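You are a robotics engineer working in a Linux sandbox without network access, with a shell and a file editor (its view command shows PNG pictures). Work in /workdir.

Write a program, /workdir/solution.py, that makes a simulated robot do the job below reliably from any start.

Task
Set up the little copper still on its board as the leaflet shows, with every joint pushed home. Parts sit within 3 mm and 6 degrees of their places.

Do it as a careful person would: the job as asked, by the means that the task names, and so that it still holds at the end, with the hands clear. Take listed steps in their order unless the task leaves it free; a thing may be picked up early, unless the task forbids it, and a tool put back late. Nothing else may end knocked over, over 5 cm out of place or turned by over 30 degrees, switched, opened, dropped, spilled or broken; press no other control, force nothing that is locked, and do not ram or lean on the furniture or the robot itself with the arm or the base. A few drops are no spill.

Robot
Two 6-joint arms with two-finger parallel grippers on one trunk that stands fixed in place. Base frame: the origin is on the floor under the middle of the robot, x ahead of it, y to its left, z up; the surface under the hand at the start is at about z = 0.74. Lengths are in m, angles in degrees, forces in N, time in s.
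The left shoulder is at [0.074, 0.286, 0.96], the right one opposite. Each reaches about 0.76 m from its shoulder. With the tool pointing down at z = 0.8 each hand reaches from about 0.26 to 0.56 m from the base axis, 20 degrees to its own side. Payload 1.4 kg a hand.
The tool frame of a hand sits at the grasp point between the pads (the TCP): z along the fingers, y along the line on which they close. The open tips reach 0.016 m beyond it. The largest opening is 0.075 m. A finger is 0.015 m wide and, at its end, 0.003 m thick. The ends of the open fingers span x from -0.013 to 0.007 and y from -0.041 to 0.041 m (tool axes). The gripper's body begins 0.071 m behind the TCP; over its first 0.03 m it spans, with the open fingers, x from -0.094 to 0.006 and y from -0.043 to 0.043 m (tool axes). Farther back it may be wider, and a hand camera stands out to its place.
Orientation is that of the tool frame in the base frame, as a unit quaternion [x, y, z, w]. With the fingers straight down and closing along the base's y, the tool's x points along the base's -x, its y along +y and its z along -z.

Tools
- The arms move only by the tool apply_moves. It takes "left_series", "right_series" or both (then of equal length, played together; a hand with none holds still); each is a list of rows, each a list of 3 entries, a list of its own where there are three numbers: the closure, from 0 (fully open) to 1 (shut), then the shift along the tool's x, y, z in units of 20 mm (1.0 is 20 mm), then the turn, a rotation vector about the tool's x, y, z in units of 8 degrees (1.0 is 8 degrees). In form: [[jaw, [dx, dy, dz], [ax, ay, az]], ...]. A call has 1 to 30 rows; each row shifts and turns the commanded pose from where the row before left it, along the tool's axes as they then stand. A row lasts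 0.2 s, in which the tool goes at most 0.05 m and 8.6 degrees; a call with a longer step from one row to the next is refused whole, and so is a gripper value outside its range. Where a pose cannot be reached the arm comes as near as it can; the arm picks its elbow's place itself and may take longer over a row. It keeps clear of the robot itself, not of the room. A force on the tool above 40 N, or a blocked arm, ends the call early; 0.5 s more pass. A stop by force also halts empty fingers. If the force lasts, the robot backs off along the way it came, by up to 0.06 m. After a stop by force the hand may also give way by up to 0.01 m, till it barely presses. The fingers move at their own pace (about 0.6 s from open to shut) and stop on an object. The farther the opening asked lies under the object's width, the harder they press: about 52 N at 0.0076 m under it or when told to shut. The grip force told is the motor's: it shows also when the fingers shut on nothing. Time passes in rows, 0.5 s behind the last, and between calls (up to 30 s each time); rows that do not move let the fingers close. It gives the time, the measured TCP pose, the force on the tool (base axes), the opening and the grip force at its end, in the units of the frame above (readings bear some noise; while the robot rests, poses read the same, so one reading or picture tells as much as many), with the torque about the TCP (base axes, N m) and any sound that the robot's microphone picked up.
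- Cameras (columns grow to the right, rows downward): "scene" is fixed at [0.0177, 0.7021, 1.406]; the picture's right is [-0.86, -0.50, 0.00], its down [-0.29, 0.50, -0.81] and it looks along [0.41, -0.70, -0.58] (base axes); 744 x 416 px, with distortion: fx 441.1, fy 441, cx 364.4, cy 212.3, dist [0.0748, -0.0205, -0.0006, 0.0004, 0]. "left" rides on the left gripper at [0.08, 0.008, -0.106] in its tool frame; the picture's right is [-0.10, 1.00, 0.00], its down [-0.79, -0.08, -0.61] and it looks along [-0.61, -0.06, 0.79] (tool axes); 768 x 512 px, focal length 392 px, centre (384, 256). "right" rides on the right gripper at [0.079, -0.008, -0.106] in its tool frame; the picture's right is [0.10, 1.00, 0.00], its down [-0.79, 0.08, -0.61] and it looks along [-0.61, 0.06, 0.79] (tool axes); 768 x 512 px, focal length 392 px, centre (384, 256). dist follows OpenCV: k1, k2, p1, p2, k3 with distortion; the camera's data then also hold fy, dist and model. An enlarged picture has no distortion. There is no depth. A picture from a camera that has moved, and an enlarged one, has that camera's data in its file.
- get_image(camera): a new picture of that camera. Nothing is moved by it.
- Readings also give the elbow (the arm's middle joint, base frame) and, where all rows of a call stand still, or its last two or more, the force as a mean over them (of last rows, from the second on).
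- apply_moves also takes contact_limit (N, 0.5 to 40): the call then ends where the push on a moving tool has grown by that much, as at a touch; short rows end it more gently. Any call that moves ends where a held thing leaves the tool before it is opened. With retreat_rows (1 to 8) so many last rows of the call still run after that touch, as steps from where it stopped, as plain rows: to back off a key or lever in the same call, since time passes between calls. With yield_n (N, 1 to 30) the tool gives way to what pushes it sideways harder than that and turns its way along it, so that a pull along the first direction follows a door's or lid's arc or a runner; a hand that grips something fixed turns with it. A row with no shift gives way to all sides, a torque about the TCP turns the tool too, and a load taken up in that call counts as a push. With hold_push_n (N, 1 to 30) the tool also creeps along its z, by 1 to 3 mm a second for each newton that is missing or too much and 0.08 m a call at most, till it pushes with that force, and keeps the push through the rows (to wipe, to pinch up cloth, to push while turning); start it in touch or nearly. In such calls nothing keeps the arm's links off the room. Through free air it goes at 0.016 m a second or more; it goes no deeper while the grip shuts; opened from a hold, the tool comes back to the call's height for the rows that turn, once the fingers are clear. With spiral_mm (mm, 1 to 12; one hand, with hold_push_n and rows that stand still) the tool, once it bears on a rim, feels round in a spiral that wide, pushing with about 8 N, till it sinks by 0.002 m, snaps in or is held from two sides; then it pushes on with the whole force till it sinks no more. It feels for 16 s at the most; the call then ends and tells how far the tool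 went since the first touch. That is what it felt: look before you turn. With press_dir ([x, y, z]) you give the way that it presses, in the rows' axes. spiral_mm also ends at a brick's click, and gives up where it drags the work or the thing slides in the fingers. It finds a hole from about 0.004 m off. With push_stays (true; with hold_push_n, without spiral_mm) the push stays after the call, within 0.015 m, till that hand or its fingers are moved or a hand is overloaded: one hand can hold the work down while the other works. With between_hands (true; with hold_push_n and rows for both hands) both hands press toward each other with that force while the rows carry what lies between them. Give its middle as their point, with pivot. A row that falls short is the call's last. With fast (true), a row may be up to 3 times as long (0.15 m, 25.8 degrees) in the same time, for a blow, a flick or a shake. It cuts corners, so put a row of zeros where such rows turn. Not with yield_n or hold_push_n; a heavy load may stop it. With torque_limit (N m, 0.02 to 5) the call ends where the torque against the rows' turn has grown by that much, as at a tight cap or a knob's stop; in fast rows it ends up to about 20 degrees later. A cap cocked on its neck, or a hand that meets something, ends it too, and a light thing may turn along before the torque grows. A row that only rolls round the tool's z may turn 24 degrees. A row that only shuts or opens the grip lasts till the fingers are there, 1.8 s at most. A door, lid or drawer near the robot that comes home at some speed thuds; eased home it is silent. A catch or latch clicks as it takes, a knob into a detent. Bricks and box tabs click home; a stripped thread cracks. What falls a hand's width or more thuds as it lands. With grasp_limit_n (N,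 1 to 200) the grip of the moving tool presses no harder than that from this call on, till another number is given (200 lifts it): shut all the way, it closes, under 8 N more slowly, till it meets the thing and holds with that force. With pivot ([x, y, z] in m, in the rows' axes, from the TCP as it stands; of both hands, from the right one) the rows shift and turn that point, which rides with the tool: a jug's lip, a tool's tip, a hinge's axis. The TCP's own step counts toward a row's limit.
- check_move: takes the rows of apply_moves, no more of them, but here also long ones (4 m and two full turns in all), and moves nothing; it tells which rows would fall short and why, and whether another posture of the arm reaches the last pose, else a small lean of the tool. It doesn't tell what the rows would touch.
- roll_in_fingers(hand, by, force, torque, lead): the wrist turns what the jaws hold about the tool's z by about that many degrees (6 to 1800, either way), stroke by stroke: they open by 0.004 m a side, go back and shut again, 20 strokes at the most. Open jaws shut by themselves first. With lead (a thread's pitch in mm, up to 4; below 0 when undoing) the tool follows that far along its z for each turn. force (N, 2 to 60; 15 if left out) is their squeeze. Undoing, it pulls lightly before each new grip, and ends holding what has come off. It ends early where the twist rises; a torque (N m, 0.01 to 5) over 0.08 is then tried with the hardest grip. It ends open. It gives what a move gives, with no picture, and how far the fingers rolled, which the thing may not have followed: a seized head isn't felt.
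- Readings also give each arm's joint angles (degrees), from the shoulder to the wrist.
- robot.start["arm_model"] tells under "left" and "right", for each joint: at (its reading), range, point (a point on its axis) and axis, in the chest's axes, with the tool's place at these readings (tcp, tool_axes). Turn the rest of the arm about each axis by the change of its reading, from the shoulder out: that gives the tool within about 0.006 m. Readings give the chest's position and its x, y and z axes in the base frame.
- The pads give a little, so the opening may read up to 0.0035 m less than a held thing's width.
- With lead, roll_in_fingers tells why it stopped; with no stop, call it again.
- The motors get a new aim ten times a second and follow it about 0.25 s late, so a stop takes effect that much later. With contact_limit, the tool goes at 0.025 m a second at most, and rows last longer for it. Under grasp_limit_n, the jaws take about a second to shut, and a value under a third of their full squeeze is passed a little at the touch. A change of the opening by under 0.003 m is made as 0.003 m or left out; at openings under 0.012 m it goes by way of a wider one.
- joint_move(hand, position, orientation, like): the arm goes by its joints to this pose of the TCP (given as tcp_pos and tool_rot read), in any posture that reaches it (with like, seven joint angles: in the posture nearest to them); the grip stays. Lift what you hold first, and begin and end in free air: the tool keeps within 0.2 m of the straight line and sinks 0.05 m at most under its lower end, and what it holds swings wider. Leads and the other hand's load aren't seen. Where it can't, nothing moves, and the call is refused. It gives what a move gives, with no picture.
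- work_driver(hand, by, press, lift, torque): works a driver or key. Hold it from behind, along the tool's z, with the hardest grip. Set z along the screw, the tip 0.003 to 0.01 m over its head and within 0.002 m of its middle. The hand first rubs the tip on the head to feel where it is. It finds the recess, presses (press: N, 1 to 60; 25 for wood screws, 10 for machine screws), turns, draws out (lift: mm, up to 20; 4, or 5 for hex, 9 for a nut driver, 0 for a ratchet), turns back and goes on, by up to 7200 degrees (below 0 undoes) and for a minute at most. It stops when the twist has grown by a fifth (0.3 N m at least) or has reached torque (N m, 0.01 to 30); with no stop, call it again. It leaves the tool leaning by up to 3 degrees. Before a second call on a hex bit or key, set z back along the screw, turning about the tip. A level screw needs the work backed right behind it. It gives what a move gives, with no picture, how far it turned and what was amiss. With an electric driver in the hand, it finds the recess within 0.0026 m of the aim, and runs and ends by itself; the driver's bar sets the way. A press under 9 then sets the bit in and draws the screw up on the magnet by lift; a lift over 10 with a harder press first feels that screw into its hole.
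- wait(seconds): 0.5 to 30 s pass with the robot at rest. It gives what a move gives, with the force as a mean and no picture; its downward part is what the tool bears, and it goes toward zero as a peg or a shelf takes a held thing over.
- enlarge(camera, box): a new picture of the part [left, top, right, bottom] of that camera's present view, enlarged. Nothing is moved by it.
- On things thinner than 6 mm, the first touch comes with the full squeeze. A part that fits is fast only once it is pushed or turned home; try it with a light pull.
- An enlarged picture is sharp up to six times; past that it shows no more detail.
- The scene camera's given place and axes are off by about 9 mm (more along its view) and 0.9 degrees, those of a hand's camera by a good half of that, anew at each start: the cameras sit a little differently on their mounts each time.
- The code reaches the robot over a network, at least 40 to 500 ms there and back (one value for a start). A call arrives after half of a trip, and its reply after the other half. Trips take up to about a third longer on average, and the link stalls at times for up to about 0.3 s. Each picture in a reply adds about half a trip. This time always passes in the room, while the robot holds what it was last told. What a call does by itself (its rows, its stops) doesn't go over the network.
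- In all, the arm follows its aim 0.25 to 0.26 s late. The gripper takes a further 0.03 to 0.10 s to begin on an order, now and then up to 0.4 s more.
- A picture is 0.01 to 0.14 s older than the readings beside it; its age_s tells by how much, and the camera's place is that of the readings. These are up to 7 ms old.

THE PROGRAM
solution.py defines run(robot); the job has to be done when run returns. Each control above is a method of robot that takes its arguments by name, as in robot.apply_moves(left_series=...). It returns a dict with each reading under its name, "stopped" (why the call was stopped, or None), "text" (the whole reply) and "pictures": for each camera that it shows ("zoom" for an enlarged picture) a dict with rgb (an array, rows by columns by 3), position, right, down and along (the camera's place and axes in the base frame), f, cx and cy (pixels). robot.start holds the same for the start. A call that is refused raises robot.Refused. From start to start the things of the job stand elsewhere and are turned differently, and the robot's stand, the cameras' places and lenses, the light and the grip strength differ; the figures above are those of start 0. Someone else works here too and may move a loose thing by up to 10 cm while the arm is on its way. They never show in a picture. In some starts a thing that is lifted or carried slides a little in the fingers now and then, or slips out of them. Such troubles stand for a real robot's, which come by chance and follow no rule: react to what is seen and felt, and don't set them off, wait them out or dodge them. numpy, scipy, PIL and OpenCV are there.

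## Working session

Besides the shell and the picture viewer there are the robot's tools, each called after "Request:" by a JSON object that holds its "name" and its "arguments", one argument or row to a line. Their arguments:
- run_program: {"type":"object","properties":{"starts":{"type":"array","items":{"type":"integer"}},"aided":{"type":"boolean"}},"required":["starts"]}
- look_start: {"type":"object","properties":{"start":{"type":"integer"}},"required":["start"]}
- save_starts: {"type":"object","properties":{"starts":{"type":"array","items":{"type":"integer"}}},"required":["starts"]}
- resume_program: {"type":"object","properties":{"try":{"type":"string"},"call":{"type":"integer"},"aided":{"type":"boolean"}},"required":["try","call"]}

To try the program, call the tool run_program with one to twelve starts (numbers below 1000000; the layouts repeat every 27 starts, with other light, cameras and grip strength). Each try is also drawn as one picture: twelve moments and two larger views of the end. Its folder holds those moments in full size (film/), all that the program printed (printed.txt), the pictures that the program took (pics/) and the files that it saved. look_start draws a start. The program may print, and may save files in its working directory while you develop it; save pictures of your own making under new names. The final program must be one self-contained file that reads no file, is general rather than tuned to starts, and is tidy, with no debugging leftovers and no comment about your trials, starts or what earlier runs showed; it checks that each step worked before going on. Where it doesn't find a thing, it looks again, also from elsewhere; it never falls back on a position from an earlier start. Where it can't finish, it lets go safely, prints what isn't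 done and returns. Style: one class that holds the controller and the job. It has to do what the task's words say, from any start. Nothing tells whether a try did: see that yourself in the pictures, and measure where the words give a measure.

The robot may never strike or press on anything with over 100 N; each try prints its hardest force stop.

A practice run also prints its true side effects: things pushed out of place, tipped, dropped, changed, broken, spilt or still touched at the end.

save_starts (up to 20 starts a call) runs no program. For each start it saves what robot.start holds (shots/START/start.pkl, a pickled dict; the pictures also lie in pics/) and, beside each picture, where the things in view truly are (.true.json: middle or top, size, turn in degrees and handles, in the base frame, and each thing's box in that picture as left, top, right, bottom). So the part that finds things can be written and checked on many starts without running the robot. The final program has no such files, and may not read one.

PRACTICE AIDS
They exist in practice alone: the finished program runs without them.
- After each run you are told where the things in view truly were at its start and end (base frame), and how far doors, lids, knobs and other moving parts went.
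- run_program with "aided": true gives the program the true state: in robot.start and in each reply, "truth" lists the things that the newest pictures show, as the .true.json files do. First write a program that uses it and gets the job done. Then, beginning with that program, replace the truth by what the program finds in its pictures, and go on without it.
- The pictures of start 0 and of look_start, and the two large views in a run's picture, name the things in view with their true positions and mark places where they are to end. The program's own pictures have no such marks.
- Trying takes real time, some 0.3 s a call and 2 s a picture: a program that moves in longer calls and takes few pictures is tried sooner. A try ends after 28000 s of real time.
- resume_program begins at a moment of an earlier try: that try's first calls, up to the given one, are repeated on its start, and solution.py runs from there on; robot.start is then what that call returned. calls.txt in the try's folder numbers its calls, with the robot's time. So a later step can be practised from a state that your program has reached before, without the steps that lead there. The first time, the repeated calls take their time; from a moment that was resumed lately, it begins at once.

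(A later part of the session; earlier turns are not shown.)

```bash
cd /workdir && ls -la . src dev && wc -l src/*.py && cat src/10_head.py src/20_shapes.py src/30_geom.py
```

```text
.:
total 72
drwxr-xr-x  9 agent agent  4096 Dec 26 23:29 .
drwxr-xr-x 22 root  root   4096 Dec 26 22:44 ..
drwxr-xr-x  2 agent agent  4096 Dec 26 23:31 dev
drwxr-xr-x  3 agent agent  4096 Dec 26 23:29 old
drwxr-xr-x  2 agent agent  4096 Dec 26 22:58 pics
drwxr-xr-x 15 agent agent  4096 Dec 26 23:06 runs
drwxr-xr-x 22 agent agent  4096 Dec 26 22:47 shots
-rw-r--r--  1 agent agent 35611 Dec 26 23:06 solution.py
drwxr-xr-x  2 agent agent  4096 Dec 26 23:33 src
drwxr-xr-x  3 agent agent  4096 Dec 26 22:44 start0

dev:
total 208
drwxr-xr-x 2 agent agent  4096 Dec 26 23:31 .
drwxr-xr-x 9 agent agent  4096 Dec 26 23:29 ..
-rw-r--r-- 1 agent agent   846 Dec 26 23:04 build.py
-rw-r--r-- 1 agent agent  2819 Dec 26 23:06 collect.py
-rw-r--r-- 1 agent agent  2297 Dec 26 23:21 common.py
-rw-r--r-- 1 agent agent  2814 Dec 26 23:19 hough.py
-rw-r--r-- 1 agent agent  2348 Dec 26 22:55 kin0.py
-rw-r--r-- 1 agent agent   583 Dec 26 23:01 ortho.py
-rw-r--r-- 1 agent agent  1652 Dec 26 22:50 plot_layouts.py
-rw-r--r-- 1 agent agent 33695 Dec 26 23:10 poses15.pkl
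-rw-r--r-- 1 agent agent 33695 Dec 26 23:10 poses5.pkl
-rw-r--r-- 1 agent agent 33695 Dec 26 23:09 poses9.pkl
-rw-r--r-- 1 agent agent  1058 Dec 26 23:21 r1.py
-rw-r--r-- 1 agent agent   482 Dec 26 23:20 r2.py
-rw-r--r-- 1 agent agent  3179 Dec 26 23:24 r_finger.py
-rw-r--r-- 1 agent agent  1111 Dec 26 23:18 r_show.py
-rw-r--r-- 1 agent agent  6375 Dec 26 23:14 refine.py
-rw-r--r-- 1 agent agent   715 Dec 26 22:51 sheet.py
-rw-r--r-- 1 agent agent   614 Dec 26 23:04 show_hand.py
-rw-r--r-- 1 agent agent  2072 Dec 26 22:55 show_parts.py
-rw-r--r-- 1 agent agent   322 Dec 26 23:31 t.py
-rw-r--r-- 1 agent agent  1970 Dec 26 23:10 t_arm.py
-rw-r--r-- 1 agent agent   758 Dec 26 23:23 t_finger.py
-rw-r--r-- 1 agent agent  2611 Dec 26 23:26 t_gp.py
-rw-r--r-- 1 agent agent  1454 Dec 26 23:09 t_poses.py
-rw-r--r-- 1 agent agent  1037 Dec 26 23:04 t_scene.py
-rw-r--r-- 1 agent agent   204 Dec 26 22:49 truth.py

src:
total 116
drwxr-xr-x 2 agent agent  4096 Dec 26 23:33 .
drwxr-xr-x 9 agent agent  4096 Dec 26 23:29 ..
-rw-r--r-- 1 agent agent   734 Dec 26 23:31 10_head.py
-rw-r--r-- 1 agent agent  4935 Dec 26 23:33 20_shapes.py
-rw-r--r-- 1 agent agent 12380 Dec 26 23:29 30_geom.py
-rw-r--r-- 1 agent agent 15169 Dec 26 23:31 40_vision.py
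-rw-r--r-- 1 agent agent 11996 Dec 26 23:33 50_arm.py
-rw-r--r-- 1 agent agent  4758 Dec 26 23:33 60_parts.py
-rw-r--r-- 1 agent agent  4367 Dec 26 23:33 70_find.py
-rw-r--r-- 1 agent agent 15115 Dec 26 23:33 80_class.py
-rw-r--r-- 1 agent agent  2598 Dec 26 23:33 82_survey.py
-rw-r--r-- 1 agent agent 12905 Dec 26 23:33 84_handle.py
   20 src/10_head.py
   75 src/20_shapes.py
  279 src/30_geom.py
  286 src/40_vision.py
  240 src/50_arm.py
   86 src/60_parts.py
   77 src/70_find.py
  273 src/80_class.py
   47 src/82_survey.py
  219 src/84_handle.py
 1602 total
"""Sets up the copper still on its board, in the order of the leaflet.

The arms' readings are only roughly right, so the work is guided by sight: shape models
of the parts are fitted to the edges in the pictures, together with the cameras' poses.
One hand holds a part while the other hand's camera watches it being lined up.
"""
from functools import lru_cache
from types import SimpleNamespace as Rec

import cv2
import numpy as np
from scipy.linalg import block_diag
from scipy.spatial import ConvexHull
from scipy.spatial.transform import Rotation

MM = 0.001
DEG = np.pi / 180
TABLE_Z = 0.74
UP = np.array([0.0, 0.0, 1.0])
BALL = np.array([v / np.linalg.norm(v) for v in np.mgrid[-1:2, -1:2, -1:2].reshape(3, -1).T if v.any()])

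# Shapes, in mm, with the origin under the middle of the foot. A lathe is (centre, outline as
# radius and height, rounding of its edges); a box is (low corner, high corner, rounding).
SHAPES = {
    "board": [
        ("box", (-128, -62, 0), (128, 62, 16.6), 1.8),
        ("lathe", (-65, 0), [(52.1, 16), (52.1, 24.3), (49.4, 24.3), (48, 22.7), (48, 16)], 0.3),
        ("lathe", (-65, 0), [(26.1, 16), (26.1, 24.3), (24.1, 24.3), (22.9, 22.8), (22.9, 16)], 0.3),
        ("lathe", (65, 0), [(20.1, 16), (20.1, 24.3), (18.1, 24.3), (16.9, 22.9), (16.9, 16)], 0.3),
        ("lathe", (27, 0), [(0, 16), (4, 16), (4, 25.7), (2, 28), (0, 28)], 0.3),
        ("lathe", (103, 0), [(0, 16), (4, 16), (4, 25.7), (2, 28), (0, 28)], 0.3)],
    "burner": [
        ("lathe", (0, 0), [(0, 0), (21, 0), (22, 1), (22, 19), (17, 23), (7, 23), (7, 29), (3, 29), (3, 35), (0, 35)], 0.3)],
    "cup": [
        ("lathe", (0, 0), [(0, 0), (15.2, 0), (16, 1), (16, 8), (19.8, 40.4), (20.4, 40.4), (20.4, 42.3), (16.4, 42.3),
                           (16.4, 40), (13, 4), (0, 4)], 0.4)],
    "furnace": [
        ("lathe", (0, 0), [(44, 0), (46, 0), (47, 1), (47, 46), (51, 46), (51, 52), (46, 52), (44, 50.2)], 0.5)],
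    "stand": [
        ("box", (-46, -29, 52), (46, 29, 64), 0.7),
        ("box", (-46, -29, 0), (-30, 29, 52), 0.7),
        ("box", (30, -29, 0), (46, 29, 52), 0.7),
        ("hole", (0, 0), [(20.8, 52), (22, 52), (22, 64), (20.8, 64)], 0.2)],
    "boiler": [
        ("lathe", (0, 0), [(0, 0), (41, 0), (43, 2), (43, 8), (48, 8), (48, 11), (50.2, 17.3), (52.5, 24.3), (53.4, 30.2),
                           (52.3, 36.5), (50.1, 43.6), (47, 48.7), (41.8, 53.4), (35, 58.5), (28, 63), (28, 76), (25, 76),
                           (25, 60.6), (20, 60.6), (20, 58), (48, 40), (40, 4), (0, 4)], 0.4)],
    "tub": [
        ("lathe", (0, 0), [(0, 0), (18.5, 0), (20, 1.5), (20, 7.4), (36.8, 7.4), (36.8, 73.5), (39, 73.5), (39, 76.9),
                           (34, 76.9), (34, 11.3), (5, 11.3), (5, 20.2), (3.3, 21.9), (0, 21.9)], 0.4)],
    "sieve": [
        ("lathe", (0, 0), [(0, 0), (23.2, 0), (24.2, 1), (24.2, 3.3), (23.2, 4.1), (4, 4.1), (4, 18), (7, 18), (7, 31.9),
                           (0, 31.9)], 0.3)],
    "worm": [
        ("lathe", (0, 0), [(5.5, 0), (18, 0), (18, 12), (5.5, 12)], 0.4),
        ("coil", (0, 0), [(14.5, 16), (22.2, 16), (22.2, 63), (14.5, 63)], 3.5),
        ("lathe", (0, 0), [(0, 67), (10.5, 67), (10.5, 82.2), (8.4, 82.2), (6.5, 80.3), (6.5, 70), (0, 70)], 0.4)],
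    "dome": [
        ("lathe", (0, 0), [(21, 0), (23.2, 0), (24.5, 1.3), (24.5, 8), (29, 8), (29, 11), (25, 11), (27.7, 15.2),
                           (29.5, 19.6), (30, 23.6), (29.1, 28.6), (27.6, 33.4), (24.8, 37.6), (19.5, 42), (10.5, 49),
                           (10.5, 61), (8.4, 61), (6.5, 59.1), (6.5, 49), (0, 49), (0, 45), (21, 30)], 0.4)],
    "neck": [
        ("lathe", (-65, 0), [(0, 21), (5, 21), (6, 22), (6, 33), (0, 33)], 0.3),
        ("lathe", (65, 0), [(0, 0), (5, 0), (6, 1), (6, 12), (0, 12)], 0.3),
        ("tube", [(-65, 33), (-65, 43), (-64, 49.5), (-59.8, 53.9), (-53, 54.1), (55.1, 37.6), (61.1, 34.3), (64.3, 28.2),
                  (65, 22), (65, 12)], 6.0),
        ("lathe", (-43.2, 0), [(0, 53), (7, 53), (7, 72.9), (5, 72.9), (3.5, 71.5), (3.5, 60), (0, 60)], 0.3)],
    "thermometer": [
        ("lathe", (0, 0), [(0, 0), (2.4, 0), (3.2, 0.8), (3.2, 13), (15, 13), (15, 24), (0, 24)], 0.5)],
    "pipe holder": [
        ("box", (-84, -22, 0), (84, 22, 18), 0.7),
        ("box", (-84, -22, 18), (-46, 22, 39), 0.7)],
    "block": [
        ("box", (-18, -18, 0), (18, 18, 18), 0.7),
        ("hole", (0, 0), [(4, 4), (5.5, 4), (5.5, 18), (4, 18)], 0.2)],
    "leaflet": [
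        ("hull", [(x, y, z) for x in (-210, 210) for y, z in ((-96, 2), (-93, 0), (68, 263), (65, 265))], 0.0)],
    "bottle": [
        ("lathe", (0, 0), [(0, 0), (36, 0), (36, 170), (15, 215), (15, 275), (0, 275)], 1.0)],
    "palm": [
        ("box", (-96, -44, -85), (6, 44, -59), 0.0),
        ("box", (-94, -16, -104), (-70, 16, -85), 0.0),
        ("lathe", (-44, 0), [(0, -196), (30, -196), (30, -85), (0, -85)], 0.0)],
    "lens": [
        ("box", (-15, -12, -127), (75, 12, -115), 0.0),
        ("box", (68, -22, -131), (97, 22, -102), 0.0)],
}

# A finger, in the tool's axes with its pad at y = 0: cross-sections as (z, x back, x front, y inner, y outer).
FINGER = [(16, -6.8, 3.6, 0.0, 2.6), (13, -9.7, 5.0, 0.0, 2.8), (6, -15.7, 5.2, 0.0, 3.8), (-2, -21.7, 5.5, 0.0, 5.1),
          (-12, -29.3, 5.5, 0.3, 6.9), (-22, -37.0, 6.0, 0.7, 10.5), (-32, -51.6, 6.0, 1.0, 14.8),
          (-42, -75.0, 6.0, 1.5, 19.1), (-50, -97.0, 6.0, 2.0, 22.1), (-59, -98.0, 6.0, 2.0, 23.5)]
for _name, _sign in (("finger+", 1), ("finger-", -1)):
    SHAPES[_name] = [("hull", [(x, _sign * y, s[0]) for s in pair for x in s[1:3] for y in s[3:5]], 0.0)
                     for pair in zip(FINGER, FINGER[1:])]


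# ---------------------------------------------------------------- poses

def norm(v):
    return np.linalg.norm(v, axis=-1)


def unit(v):
    return v / (np.linalg.norm(v, axis=-1, keepdims=True) + 1e-12)


def dot(a, b):
    return np.einsum("...i,...i->...", a, b)


def turn(vector):
    return Rotation.from_rotvec(np.reshape(vector, (-1, 3))).as_matrix().reshape(np.shape(vector)[:-1] + (3, 3))


def rotvec(matrix):
    return Rotation.from_matrix(matrix).as_rotvec()


def rot(axis, angle):
    """Rotation matrices about axis 0, 1 or 2, for one angle or an array of them."""
    angle = np.asarray(angle, float)
    out = np.zeros(angle.shape + (3, 3))
    a, b = (axis + 1) % 3, (axis + 2) % 3
    out[..., axis, axis] = 1
    out[..., a, a] = out[..., b, b] = np.cos(angle)
    out[..., b, a] = np.sin(angle)
    out[..., a, b] = -np.sin(angle)
    return out


def pose(rotation=np.eye(3), position=(0.0, 0.0, 0.0)):
    rotation, position = np.asarray(rotation, float), np.asarray(position, float)
    out = np.zeros(np.broadcast_shapes(rotation.shape[:-2], position.shape[:-1]) + (4, 4))
    out[..., :3, :3], out[..., :3, 3], out[..., 3, 3] = rotation, position, 1
    return out


def inverse(frame):
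    back = np.swapaxes(frame[..., :3, :3], -1, -2)
    return pose(back, -np.einsum("...ij,...j->...i", back, frame[..., :3, 3]))


def apply(frame, points):
    return points @ np.swapaxes(frame[..., :3, :3], -1, -2) + frame[..., None, :3, 3]


def shifted(frame, offset):
    return pose(frame[..., :3, :3], frame[..., :3, 3] + offset)


def nudged(frame, step):
    """The frame shifted and turned about its own origin, along the base's axes."""
    return pose(turn(step[..., 3:]) @ frame[..., :3, :3], frame[..., :3, 3] + step[..., :3])


def difference(frame, other):
    """The step by which nudged() takes other to frame."""
    return np.r_[frame[:3, 3] - other[:3, 3], rotvec(frame[:3, :3] @ other[:3, :3].T)]


def carried(offset):
    """The matrix that gives, for a step of a frame, the step of a frame fixed to it at this offset."""
    return np.block([[np.eye(3), np.cross(np.eye(3), offset).T], [np.zeros((3, 3)), np.eye(3)]])


def swing(a, b):
    """The smallest rotation that takes direction a to direction b."""
    axis = np.cross(a, b)
    return turn(unit(axis if norm(axis) > 1e-9 else np.roll(a, 1)) * np.arctan2(norm(axis), a @ b))


def thinned(points, spacing):
    return points[np.unique(np.round(points / spacing), axis=0, return_index=True)[1]]


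def standing(x, y, yaw=0.0, height=0.0):
    return pose(rot(2, yaw), (x, y, TABLE_Z + height))


def yaw_of(frame):
    return np.arctan2(frame[..., 1, 0], frame[..., 0, 0])


def lean_of(frame):
    return np.arccos(np.clip(frame[..., 2, 2], -1, 1))


def wrap(angle):
    return (angle + np.pi) % (2 * np.pi) - np.pi


# ---------------------------------------------------------------- shapes

def lathe_edges(centre, outline, rounding, kind, spacing):
    """Edge samples of a turned piece: its circular edges, and circles that carry its contour."""
    creases, contours = [], []
    corner = np.array(outline, float)
    side = np.roll(corner, -1, 0) - corner
    normal = unit(np.c_[side[:, 1], -side[:, 0]])
    for i, (r, z) in enumerate(corner):
        if kind == "hole" and r > corner[:, 0].min() + 0.5:
            continue
        before, after = normal[i - 1], normal[i]
        if r > 0:
            bend = np.arctan2(before[0] * after[1] - before[1] * after[0], before @ after)
            radius = rounding if bend > 0 else 0.0
            middle = (r, z) - radius * (before + after) / (1 + before @ after)
            phi = np.linspace(0, 2 * np.pi, max(12, int(2 * np.pi * r / spacing)), endpoint=False)
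            out = np.c_[np.cos(phi), np.sin(phi), 0 * phi]
            lift = lambda v: v[0] * out + v[1] * UP
            inner = 0.0 if kind == "coil" else np.clip(abs(bend) / DEG / 60 - 0.4, 0, 1) * (1.0 if bend > 0 else 0.5)
            creases.append(np.c_[lift(middle) + (*centre, 0), np.cross(UP, out), lift(before), lift(after),
                                 np.tile([radius, 2 * np.pi * r / len(phi), inner, bend > 0], (len(phi), 1))])
        if after[0] > 0.05 and kind != "hole":
            count = max(1, int(norm(side[i]) / spacing + 0.5))
            for k in range(count):
                r_k, z_k = corner[i] + side[i] * (k + 0.5) / count
                contours.append([*centre, z_k, *UP, r_k, *after, norm(side[i]) / count])
    return creases, contours


def hull_edges(hull, rounding, spacing):
    creases = []
    for i, (face, others) in enumerate(zip(hull.simplices, hull.neighbors)):
        for k, j in enumerate(others):
            before, after = hull.equations[i, :3], hull.equations[j, :3]
            if j > i and before @ after < 0.9999:
                a, b = hull.points[np.delete(face, k)]
                count = max(1, int(norm(b - a) / spacing))
                along = a + np.outer((np.arange(count) + 0.5) / count, b - a)
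                inner = 0.5 * (before @ after < 0.8) / (1 + rounding)
                creases.append(np.c_[along - rounding * (before + after) / (1 + before @ after), np.tile(
                    [*unit(b - a), *before, *after, rounding, norm(b - a) / count, inner, 1], (count, 1))])
    return creases


@lru_cache(None)
def lathe_field(outline):
    """Signed distance to a turned piece, over radius and height, in cells of 0.25 mm."""
    corner = np.array(outline, float)
    low = corner[:, 1].min() - 4
    mask = np.zeros((int(4 * (corner[:, 1].max() + 4 - low)), int(4 * (corner[:, 0].max() + 4))), np.uint8)
    cv2.fillPoly(mask, [np.int32(np.round((corner - (0, low)) * 64))], 1, shift=4)
    field = [cv2.distanceTransform(m, cv2.DIST_L2, cv2.DIST_MASK_PRECISE) for m in (1 - mask, mask)]
    return low, (field[0] - field[1] + mask) / 4


def piece_distance(piece, p):
    if piece[0] == "hull":
        return (p @ piece[1][:, :3].T + piece[1][:, 3]).max(-1)
    if piece[0] == "tube":
        line = np.array([(x, 0, z) for x, z in piece[1]])
        best = np.inf
        for a, b in zip(line, line[1:]):
            along = np.clip((p - a) @ (b - a) / ((b - a) @ (b - a)), 0, 1)
            best = np.minimum(best, norm(p - a - along[..., None] * (b - a)))
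        return best - piece[2]
    r = np.hypot(p[..., 0] - piece[1][0], p[..., 1] - piece[1][1])
    if piece[0] == "hole":
        return np.maximum(r - piece[2][0][0], piece[2][0][1] - 1 - p[..., 2])
    low, field = lathe_field(tuple(piece[2]))
    row, column = (p[..., 2] - low) * 4, r * 4
    row_in, column_in = np.clip(row, 0, field.shape[0] - 1), np.minimum(column, field.shape[1] - 1)
    return field[(row_in + 0.5).astype(int), (column_in + 0.5).astype(int)] + np.hypot(row - row_in, column - column_in) / 4


def distance(shape, points):
    """Signed distance (m) of points, given in the shape's own frame, from its surface."""
    best = np.inf
    for piece in shape.pieces:
        d = piece_distance(piece, points / MM)
        best = np.maximum(best, -d) if piece[0] == "hole" else np.minimum(best, d)
    return best * MM


def build_shape(spec):
    pieces, found = [], []
    for piece in spec:
        kind, contours, corners = piece[0], [], None
        if kind == "box":
            corners = [(x, y, z) for x, y, z in np.stack(np.meshgrid(*zip(piece[1], piece[2])), -1).reshape(-1, 3)]
        if kind in ("box", "hull"):
            hull = ConvexHull(np.array(corners or piece[1], float))
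            creases = hull_edges(hull, piece[-1], max(2.5, np.ptp(hull.points, axis=0).max() / 60))
            piece = ("hull", np.unique(hull.equations.round(6), axis=0))
        elif kind == "tube":
            line, creases = np.array([(x, 0, z) for x, z in piece[1]]), []
            for a, b in zip(line, line[1:]):
                count = max(1, int(norm(b - a) / 2.5))
                contours += [[*(a + (b - a) * (k + 0.5) / count), *unit(b - a), piece[2], 1, 0, norm(b - a) / count]
                             for k in range(count)]
        else:
            widest = max(r for r, _ in piece[2])
            creases, contours = lathe_edges(*piece[1:], kind, float(np.clip(widest / 12, 1.5, 4)))
        pieces.append(piece)
        found.append((np.vstack(creases or [np.zeros((0, 16))]), np.reshape(contours, (-1, 10)), 0.15 if kind == "coil" else 1.0))
    creases, contours = [], []
    for i, (crease, contour, trust) in enumerate(found):
        edge = crease[:, :3] + crease[:, 12:13] * unit(crease[:, 6:9] + crease[:, 9:12])
        bare = np.ones(len(crease), bool)
        for j, other in enumerate(pieces):
            if j != i and other[0] != "hole" and pieces[i][0] != "hole":
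                bare &= piece_distance(other, edge) > 0.4
        creases.append(np.c_[crease[bare], np.full(bare.sum(), trust)])
        contours.append(np.c_[contour, np.full(len(contour), trust)])
    creases, contours = np.vstack(creases), np.vstack(contours)
    creases[:, [0, 1, 2, 12, 13]] *= MM
    contours[:, [0, 1, 2, 6, 9]] *= MM
    skin = creases[:, :3] + creases[:, 12:13] * unit(creases[:, 6:9] + creases[:, 9:12])
    phi = np.linspace(0, 2 * np.pi, 16, endpoint=False)[:, None, None]
    across = unit(np.cross(contours[:, 3:6], (0, 1, 0)))
    hoops = contours[:, :3] + contours[:, 6:7] * (np.cos(phi) * across + np.sin(phi) * (0, 1, 0))
    skin = np.vstack([skin, hoops.reshape(-1, 3)])
    low, high = skin.min(0), skin.max(0)
    return Rec(pieces=pieces, creases=creases, contours=contours, skin=skin, coarse=thinned(skin, 8 * MM),
               low=low, high=high, middle=(low + high) / 2, radius=norm(skin - (low + high) / 2).max())


@lru_cache(None)
def shape_of(name):
    return build_shape(SHAPES[name.rstrip("0123456789")])


def outline_of(shape, eye):
    """The edges that a shape offers to an eye in its own frame, hidden ones included.

    Gives points, normals across the edge, lengths as seen (0 for no edge), trust, and which are contours.
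    """
    c = shape.creases
    ray = unit(eye - c[:, :3])
    across = np.cross(c[:, 3:6], ray)
    seen = norm(across) * c[:, 13]
    outward = unit(c[:, 6:9] + c[:, 9:12])
    across = unit(across) * np.sign(dot(across, outward) + 1e-12)[:, None]
    front1, front2 = dot(c[:, 6:9], ray), dot(c[:, 9:12], ray)
    rim = ((front1 > 0) != (front2 > 0)) & (c[:, 15] > 0)
    trust = np.where(rim, 1.0, c[:, 14] * ((front1 > 0) & (front2 > 0))) * c[:, 16]
    points = [c[:, :3] + c[:, 12:13] * np.where(rim[:, None], across, outward)]
    normals, lengths, trusts, rims = [across], [seen * (trust > 0)], [trust], [rim]
    c = shape.contours
    axis, to_eye = c[:, 3:6], eye - c[:, :3]
    height = dot(to_eye, axis)
    flat = to_eye - height[:, None] * axis
    cos = (c[:, 6] - c[:, 8] / c[:, 7] * height) / (norm(flat) + 1e-12)
    for sign in (1, -1):
        out = cos[:, None] * unit(flat) + sign * np.sqrt(np.clip(1 - cos ** 2, 0, 1))[:, None] * np.cross(axis, unit(flat))
        points.append(c[:, :3] + c[:, 6:7] * out)
        normals.append(c[:, 7:8] * out + c[:, 8:9] * axis)
        slope = c[:, 7:8] * axis - c[:, 8:9] * out
        lengths.append(c[:, 9] * (abs(cos) < 1) * np.maximum(norm(np.cross(slope, unit(to_eye))), 0.3))
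        trusts.append(c[:, 10])
        rims.append(np.ones(len(c), bool))
    return np.vstack(points), np.vstack(normals), np.concatenate(lengths), np.concatenate(trusts), np.concatenate(rims)


def blocked(shape, frame, points, eye, margin):
    """Which of the lines of sight from the points to the eye run through the shape."""
    back = inverse(frame)
    points, eye = apply(back, points), apply(back, eye[None])[0]
    ray, reach = unit(eye - points), norm(eye - points)
    ray = np.where(abs(ray) < 1e-9, 1e-9, ray)
    pad = max(margin, 0) + MM
    ends = np.stack([(shape.low - pad - points) / ray, (shape.high + pad - points) / ray])
    at, stop = np.maximum(ends.min(0).max(1), MM), np.minimum(ends.max(0).min(1), reach)
    hit = np.zeros(len(points), bool)
    todo = np.flatnonzero(at < stop)
    while len(todo):
        steps = at[todo, None] + np.arange(6) * 1.2 * MM
        d = distance(shape, points[todo, None] + steps[..., None] * ray[todo, None]) - margin
        hit[todo] = d.min(1) < 0
        at[todo] = steps[:, -1] + np.maximum(d[:, -1] * 0.7, 1.2 * MM)
        todo = todo[~hit[todo] & (at[todo] < stop[todo])]
    return hit
```

```bash
cd /workdir && cat src/40_vision.py
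```

```text
# ---------------------------------------------------------------- pictures

def spread(shift, lean, height=None, yaw=None):
    return np.diag(np.square([shift, shift, height or shift, lean, lean, yaw or lean]))


def body(frame, prior=None, parent=None):
    """A pose that a fit may change. mean is where it is expected and prior the covariance of that,
    both in the frame of the parent body if there is one. Without a prior it is fixed."""
    mean = frame.copy() if parent is None else inverse(parent.pose) @ frame
    return Rec(pose=frame.copy(), mean=mean, prior=prior, parent=parent, cov=prior)


def fixed(bodies):
    return {name: body(b.pose) for name, b in bodies.items()}


def camera_pose(picture):
    axes = np.column_stack([picture["right"], picture["down"], picture["along"]])
    return pose(Rotation.from_matrix(axes).as_matrix(), picture["position"])


def make_view(picture, carrier, mount=np.eye(4)):
    """A picture made ready for fitting; its camera sits at mount on the body carrier."""
    rgb = np.asarray(picture["rgb"])
    image = cv2.GaussianBlur(rgb.astype(np.float32), (0, 0), 0.7)
    red, green, blue = cv2.split(cv2.GaussianBlur(image, (0, 0), 0.6))
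    bluish = np.minimum((blue - red) / (blue + red + 30), 1.6 * (green - red) / (green + red + 30))
    table = bluish > 0.15
    usual, bright = (np.median(bluish[table]), np.median(blue[table])) if table.mean() > 0.02 else (0.3, 130.0)
    table = np.clip((bluish / usual - 0.25) / 0.3, 0, 1) * np.clip((blue / bright - 0.25) / 0.15, 0, 1)
    return Rec(image=image, table=table.astype(np.float32), size=np.array(rgb.shape[1::-1]), f=picture["f"],
               centre=np.array([picture["cx"], picture["cy"]]) - 0.5, carrier=carrier, mount=mount,
               hidden=np.zeros(rgb.shape[:2], np.uint8), screens=[], grain=None)


def lens_of(view):
    return view.carrier.pose @ view.mount


def project(view, points):
    local = apply(inverse(lens_of(view)), points)
    return view.centre + view.f * local[..., :2] / np.maximum(local[..., 2:], 1e-4), local[..., 2]


def sight(view, pixels):
    """Directions, in the base frame, of the lines of sight through pixels."""
    rays = np.c_[(np.reshape(pixels, (-1, 2)) - view.centre) / view.f, np.ones(np.size(pixels) // 2)]
    return unit(rays @ lens_of(view)[:3, :3].T)


def on_level(view, pixels, height):
    rays, eye = sight(view, pixels), lens_of(view)[:3, 3]
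    return eye + rays * ((height - eye[2]) / np.minimum(rays[:, 2], -1e-3))[:, None]


def in_picture(view, pixels, depth, border=3):
    inside = (depth > 0.02) & (pixels >= border).all(-1) & (pixels < view.size - border - 1).all(-1)
    at = np.clip(pixels, 0, view.size - 1).astype(int)
    return inside & (view.hidden[at[..., 1], at[..., 0]] == 0)


def cover(view, mask, points, radius=0.0):
    """Paints into the mask the convex outline of points, or of balls of that radius round them."""
    local = apply(inverse(lens_of(view)), points)
    if radius:
        local = (local[:, None] + radius * BALL).reshape(-1, 3)
    if local[:, 2].max() > 0.01:
        pixels = view.centre + view.f * local[:, :2] / np.maximum(local[:, 2:], 0.01)
        cv2.fillConvexPoly(mask, cv2.convexHull(np.int32(np.clip(pixels, -9000, 9000))), 1)


def visible_edges(view, name, frame, others=()):
    """The model edges of a thing that the view shows; others are (name, pose, margin) that may hide them."""
    shape, eye = shape_of(name), lens_of(view)[:3, 3]
    points, normals, lengths, trust, rim = outline_of(shape, apply(inverse(frame), eye[None])[0])
    world = apply(frame, points)
    keep = np.flatnonzero((lengths > 0) & in_picture(view, *project(view, world)))
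    start = world[keep] + 0.3 * MM * rim[keep, None] * (normals[keep] @ frame[:3, :3].T)
    for other, place, margin in [(name, frame, -0.25 * MM), *others, *view.screens]:
        other = shape_of(other)
        middle = apply(place, other.middle[None])[0]
        if len(keep) and (norm(np.cross(middle - eye, unit(start - eye))) < other.radius + margin).any():
            free = ~blocked(other, place, start, eye, margin)
            keep, start = keep[free], start[free]
    return Rec(name=name, index=keep, points=points[keep], normals=normals[keep], lengths=lengths[keep],
               trust=trust[keep], rim=rim[keep])


def edges_in_view(view, edges, frame):
    """Pixels, normals in the picture and lengths in pixels of model edges."""
    world = apply(frame, edges.points)
    pixels, depth = project(view, world)
    normal = unit((edges.normals @ frame[:3, :3].T @ lens_of(view)[:3, :3])[:, :2])
    return pixels, normal, edges.lengths * view.f / np.maximum(depth, 0.02)


def pick(image, pixels):
    flat = pixels.reshape(len(pixels), -1, 2).astype(np.float32)
    out = cv2.remap(image, flat, None, cv2.INTER_LINEAR, borderMode=cv2.BORDER_REPLICATE)
    return out.reshape(pixels.shape[:-1] + image.shape[2:])


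def find_edges(view, pixels, normal, rim, reach):
    """Looks across each model edge for the picture's edge: its offset in pixels and how clear it is."""
    half = int(np.ceil(2.5 * reach)) + 3
    across = np.arange(-half, half + 1.0)
    tangent = normal[:, ::-1] * (1, -1)
    grid = (pixels[:, None, None] + across[:, None, None] * normal[:, None, None]
            + np.array([-2.0, 0.0, 2.0])[:, None] * tangent[:, None, None])
    strip = pick(view.image, grid)
    line = strip.mean(2)
    step = norm(line[:, 2:] - line[:, :-2])
    askew = norm(strip[:, 1:-1, 2] - strip[:, 1:-1, 0]) / 2
    floor = 4 + 0.045 * norm(line[:, 1:-1])
    clear = np.clip(step ** 2 - 3 * askew ** 2, 0, None) / (step ** 2 + floor ** 2)
    table = pick(view.table, grid[:, :, 1])
    inner, outer = table[:, :-4], table[:, 4:]
    clear = clear[:, 1:-1] * np.where(rim[:, None], (1 - 0.85 * inner) * (1 + 0.7 * np.clip(outer - inner, 0, 1)), 1 - 0.7 * inner * outer)
    left, middle, right = step[:, :-2], step[:, 1:-1], step[:, 2:]
    offset = across[2:-2] + np.clip(0.5 * (left - right) / np.minimum(left - 2 * middle + right, -1e-6), -0.5, 0.5)
    merit = clear * ((middle >= left) & (middle > right)) * np.exp(-0.5 * (offset / reach) ** 2)
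    best = (merit * (middle / (middle.max(1, keepdims=True) + 1e-6)) ** 0.3).argmax(1)
    rows = np.arange(len(best))
    return offset[rows, best], np.minimum(clear[rows, best], 1.3) * (merit[rows, best] > 0)


def grain_of(view, blur):
    """The direction of the picture's edges at doubled angle, and its table share, both blurred."""
    if view.grain is None:
        gx, gy = (cv2.Sobel(view.image, cv2.CV_32F, *order) / 4 for order in ((1, 0), (0, 1)))
        xx, yy, xy = dot(gx, gx), dot(gy, gy), dot(gx, gy)
        scale = xx + yy + (6 + 0.06 * norm(view.image)) ** 2
        view.grain = {0: np.dstack([(xx - yy) / scale, 2 * xy / scale, view.table]).astype(np.float32)}
    if blur not in view.grain:
        view.grain[blur] = cv2.GaussianBlur(view.grain[0], (0, 0), blur)
        view.grain[blur][..., :2] *= max(1.0, blur / 1.3)
    return view.grain[blur]


def match_scores(view, pixels, normal, weight, rim, blur):
    """How well model edges lie on the picture's edges, for each of several placings of them."""
    grain, normal = grain_of(view, blur), np.broadcast_to(normal, pixels.shape)
    here, nx, ny = pick(grain, pixels), normal[..., 0], normal[..., 1]
    score = here[..., 0] * (nx * nx - ny * ny) + here[..., 1] * 2 * nx * ny
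    if rim.any():
        inner, outer = (pick(grain, pixels[:, rim] + side * (1.5 + blur) * normal[:, rim])[..., 2] for side in (-1, 1))
        score[:, rim] += 0.5 * outer * (1 - inner) - 0.5 * inner
    return (score * in_picture(view, pixels, 1.0, 0)) @ weight / (weight.sum() + 1e-9)


def pose_scores(view, edges, frames, blur):
    """The same for several poses of one thing."""
    some = slice(None, None, max(1, len(edges.index) // 200))
    pixels, _ = project(view, apply(frames, edges.points[some]))
    normal = unit((edges.normals[some] @ np.swapaxes(frames[:, :3, :3], 1, 2) @ lens_of(view)[:3, :3])[..., :2])
    return match_scores(view, pixels, normal, (edges.lengths * edges.trust)[some], edges.rim[some], blur)


def best_shift(view, pixels, normal, weight, rim, reach, blur=1):
    """The shift within reach (pixels) that lays model edges best on the picture's, and its score."""
    every = max(1, len(pixels) // 350)
    pixels, *edges = (a[::every] for a in (pixels, normal, weight, rim))
    best, score = np.zeros(2), 0.0
    for blur in sorted({blur, min(blur, 2), 1}, reverse=True):
        span = np.arange(-int(reach / blur + 1), int(reach / blur + 1) + 1) * float(blur)
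        shifts = np.stack(np.meshgrid(span, span), -1).reshape(-1, 2)
        shifts = shifts[norm(shifts) <= reach + blur]
        scores = match_scores(view, pixels + best + shifts[:, None], *edges, blur)
        k = (scores - 0.03 * (norm(shifts) / (reach + blur)) ** 2).argmax()
        best, score, reach = best + shifts[k], scores[k], 1.5 * blur
    return best, score


def edge_rows(view, edges, frame, reach):
    """One equation for each edge found: its slope in the base frame, its offset and its weight."""
    pixels, normal, length = edges_in_view(view, edges, frame)
    offset, clear = find_edges(view, pixels, normal, edges.rim, reach)
    world = apply(frame, edges.points)
    depth = np.maximum(project(view, world)[1], 0.02)
    slope = np.c_[normal * view.f, -dot(normal, pixels - view.centre)] / depth[:, None] @ lens_of(view)[:3, :3].T
    noise = np.hypot(0.35, 0.12 * MM * view.f / depth)
    share = np.minimum(length / 6, 1) * edges.trust
    return Rec(world=world, slope=slope, offset=offset, noise=noise, share=share, clear=clear,
               weight=share * clear / noise ** 2 / 6)


def in_sight(view, name, frame):
    """Whether a thing may reach into the picture."""
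    shape = shape_of(name)
    pixel, depth = project(view, apply(frame, shape.middle[None]))
    reach = 1.5 * view.f * shape.radius / max(depth[0] - shape.radius, 0.01)
    return depth[0] > -shape.radius and (pixel > -reach).all() and (pixel < view.size + reach).all()


def prior_rows(free, slot):
    """The normal equations of what is expected of the free bodies."""
    matrix, vector = np.zeros((6 * len(free),) * 2), np.zeros(6 * len(free))
    for b in free:
        slope, expected, axes = np.zeros((6, 6 * len(free))), b.mean, np.eye(6)
        slope[:, slot[id(b)]] = np.eye(6)
        if b.parent is not None:
            expected, axes = b.parent.pose @ b.mean, np.kron(np.eye(2), b.parent.pose[:3, :3])
            if id(b.parent) in slot:
                slope[:, slot[id(b.parent)]] = -carried(b.pose[:3, 3] - b.parent.pose[:3, 3])
        weighted = slope.T @ axes @ np.linalg.inv(b.prior) @ axes.T
        matrix += weighted @ slope
        vector += weighted @ difference(expected, b.pose)
    return matrix, vector


def fit(views, things, reaches, others=None):
    """Moves the free bodies of views and things till the model edges lie on the pictures' edges.

    things and others map names to bodies; the others only hide. The edges are sought within each of reaches
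    (pixels) in turn. Gives, for each view's number and name, the length (pixels) of edge that should show
    and the share of it that was found in its place.
    """
    bodies = {id(b): b for b in [view.carrier for view in views] + list(things.values())}
    free = [b for b in bodies.values() if b.prior is not None]
    slot = {id(b): slice(6 * i, 6 * i + 6) for i, b in enumerate(free)}
    shown, support = {}, {}
    for count, reach in enumerate(reaches):
        rows = []
        for k, view in enumerate(views):
            if count in (0, len(reaches) // 2):
                near = {n: b for n, b in {**(others or {}), **things}.items() if in_sight(view, n, b.pose)}
                for name in [n for n in near if n in things]:
                    screens = [(n, b.pose, 0.2 * MM) for n, b in near.items() if n != name]
                    shown[k, name] = visible_edges(view, name, things[name].pose, screens)
            for name, thing in things.items():
                if (k, name) in shown and len(shown[k, name].index) > 3:
                    row = edge_rows(view, shown[k, name], thing.pose, reach)
                    row.key, row.columns, parts = (k, name), [], [np.zeros((len(row.offset), 0))]
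                    for b, sign in ((thing, 1), (view.carrier, -1)):
                        if id(b) in slot:
                            row.columns += range(slot[id(b)].start, slot[id(b)].stop)
                            parts.append(sign * np.c_[row.slope, np.cross(row.world - b.pose[:3, 3], row.slope)])
                    row.jacobian = np.hstack(parts)
                    rows.append(row)
        expected, step = prior_rows(free, slot), np.zeros(6 * len(free))
        for _ in range(3):
            matrix, vector = (a.copy() for a in expected)
            for row in rows:
                miss = (row.offset - row.jacobian @ step[row.columns]) / np.maximum(0.6 * reach, 1.3 * row.noise)
                weighted = row.jacobian.T * (row.weight / (1 + miss ** 2) ** 2)
                matrix[np.ix_(row.columns, row.columns)] += weighted @ row.jacobian
                vector[row.columns] += weighted @ row.offset
            step = np.linalg.solve(matrix, vector)
        for b in free:
            b.pose = nudged(b.pose, step[slot[id(b)]])
    cov = np.linalg.inv(matrix)
    for b in free:
        b.cov = cov[slot[id(b)], slot[id(b)]]
        if id(b.parent) in slot:
            link = np.zeros((6, len(cov)))
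            link[:, slot[id(b)]], link[:, slot[id(b.parent)]] = np.eye(6), -carried(b.pose[:3, 3] - b.parent.pose[:3, 3])
            axes = np.kron(np.eye(2), b.parent.pose[:3, :3])
            b.cov = axes.T @ link @ cov @ link.T @ axes
    for row in rows:
        hit = (abs(row.offset - row.jacobian @ step[row.columns]) < 0.4 + 1.5 * row.noise) * np.minimum(row.clear * 2, 1)
        support[row.key] = (6 * row.share.sum(), row.share @ hit / row.share.sum())
    return support


def backing(support, name=None):
    """Of a fit's result: the length of a thing's edges that should show, and the share found."""
    length, share = np.array([(1e-6, 0.0)] + [v for key, v in support.items() if name in (None, key[1])]).T
    return length.sum(), length @ share / length.sum()


def aim(view, things, reach, blur):
    """Turns the view's camera so that the things, all together, fall best on the picture's edges."""
    parts = []
    for name, thing in things.items():
        if in_sight(view, name, thing.pose):
            edges = visible_edges(view, name, thing.pose)
            parts.append((*edges_in_view(view, edges, thing.pose), edges.trust, edges.rim))
    if sum(len(part[0]) for part in parts) > 10:
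        pixels, normal, length, trust, rim = (np.concatenate(a) for a in zip(*parts))
        shift, _ = best_shift(view, pixels, normal, length * trust, rim, reach, blur)
        lens, middle = lens_of(view), pixels.mean(0)
        lens[:3, :3] = swing(sight(view, middle + shift)[0], sight(view, middle)[0]) @ lens[:3, :3]
        view.carrier.pose = lens @ inverse(view.mount)
```

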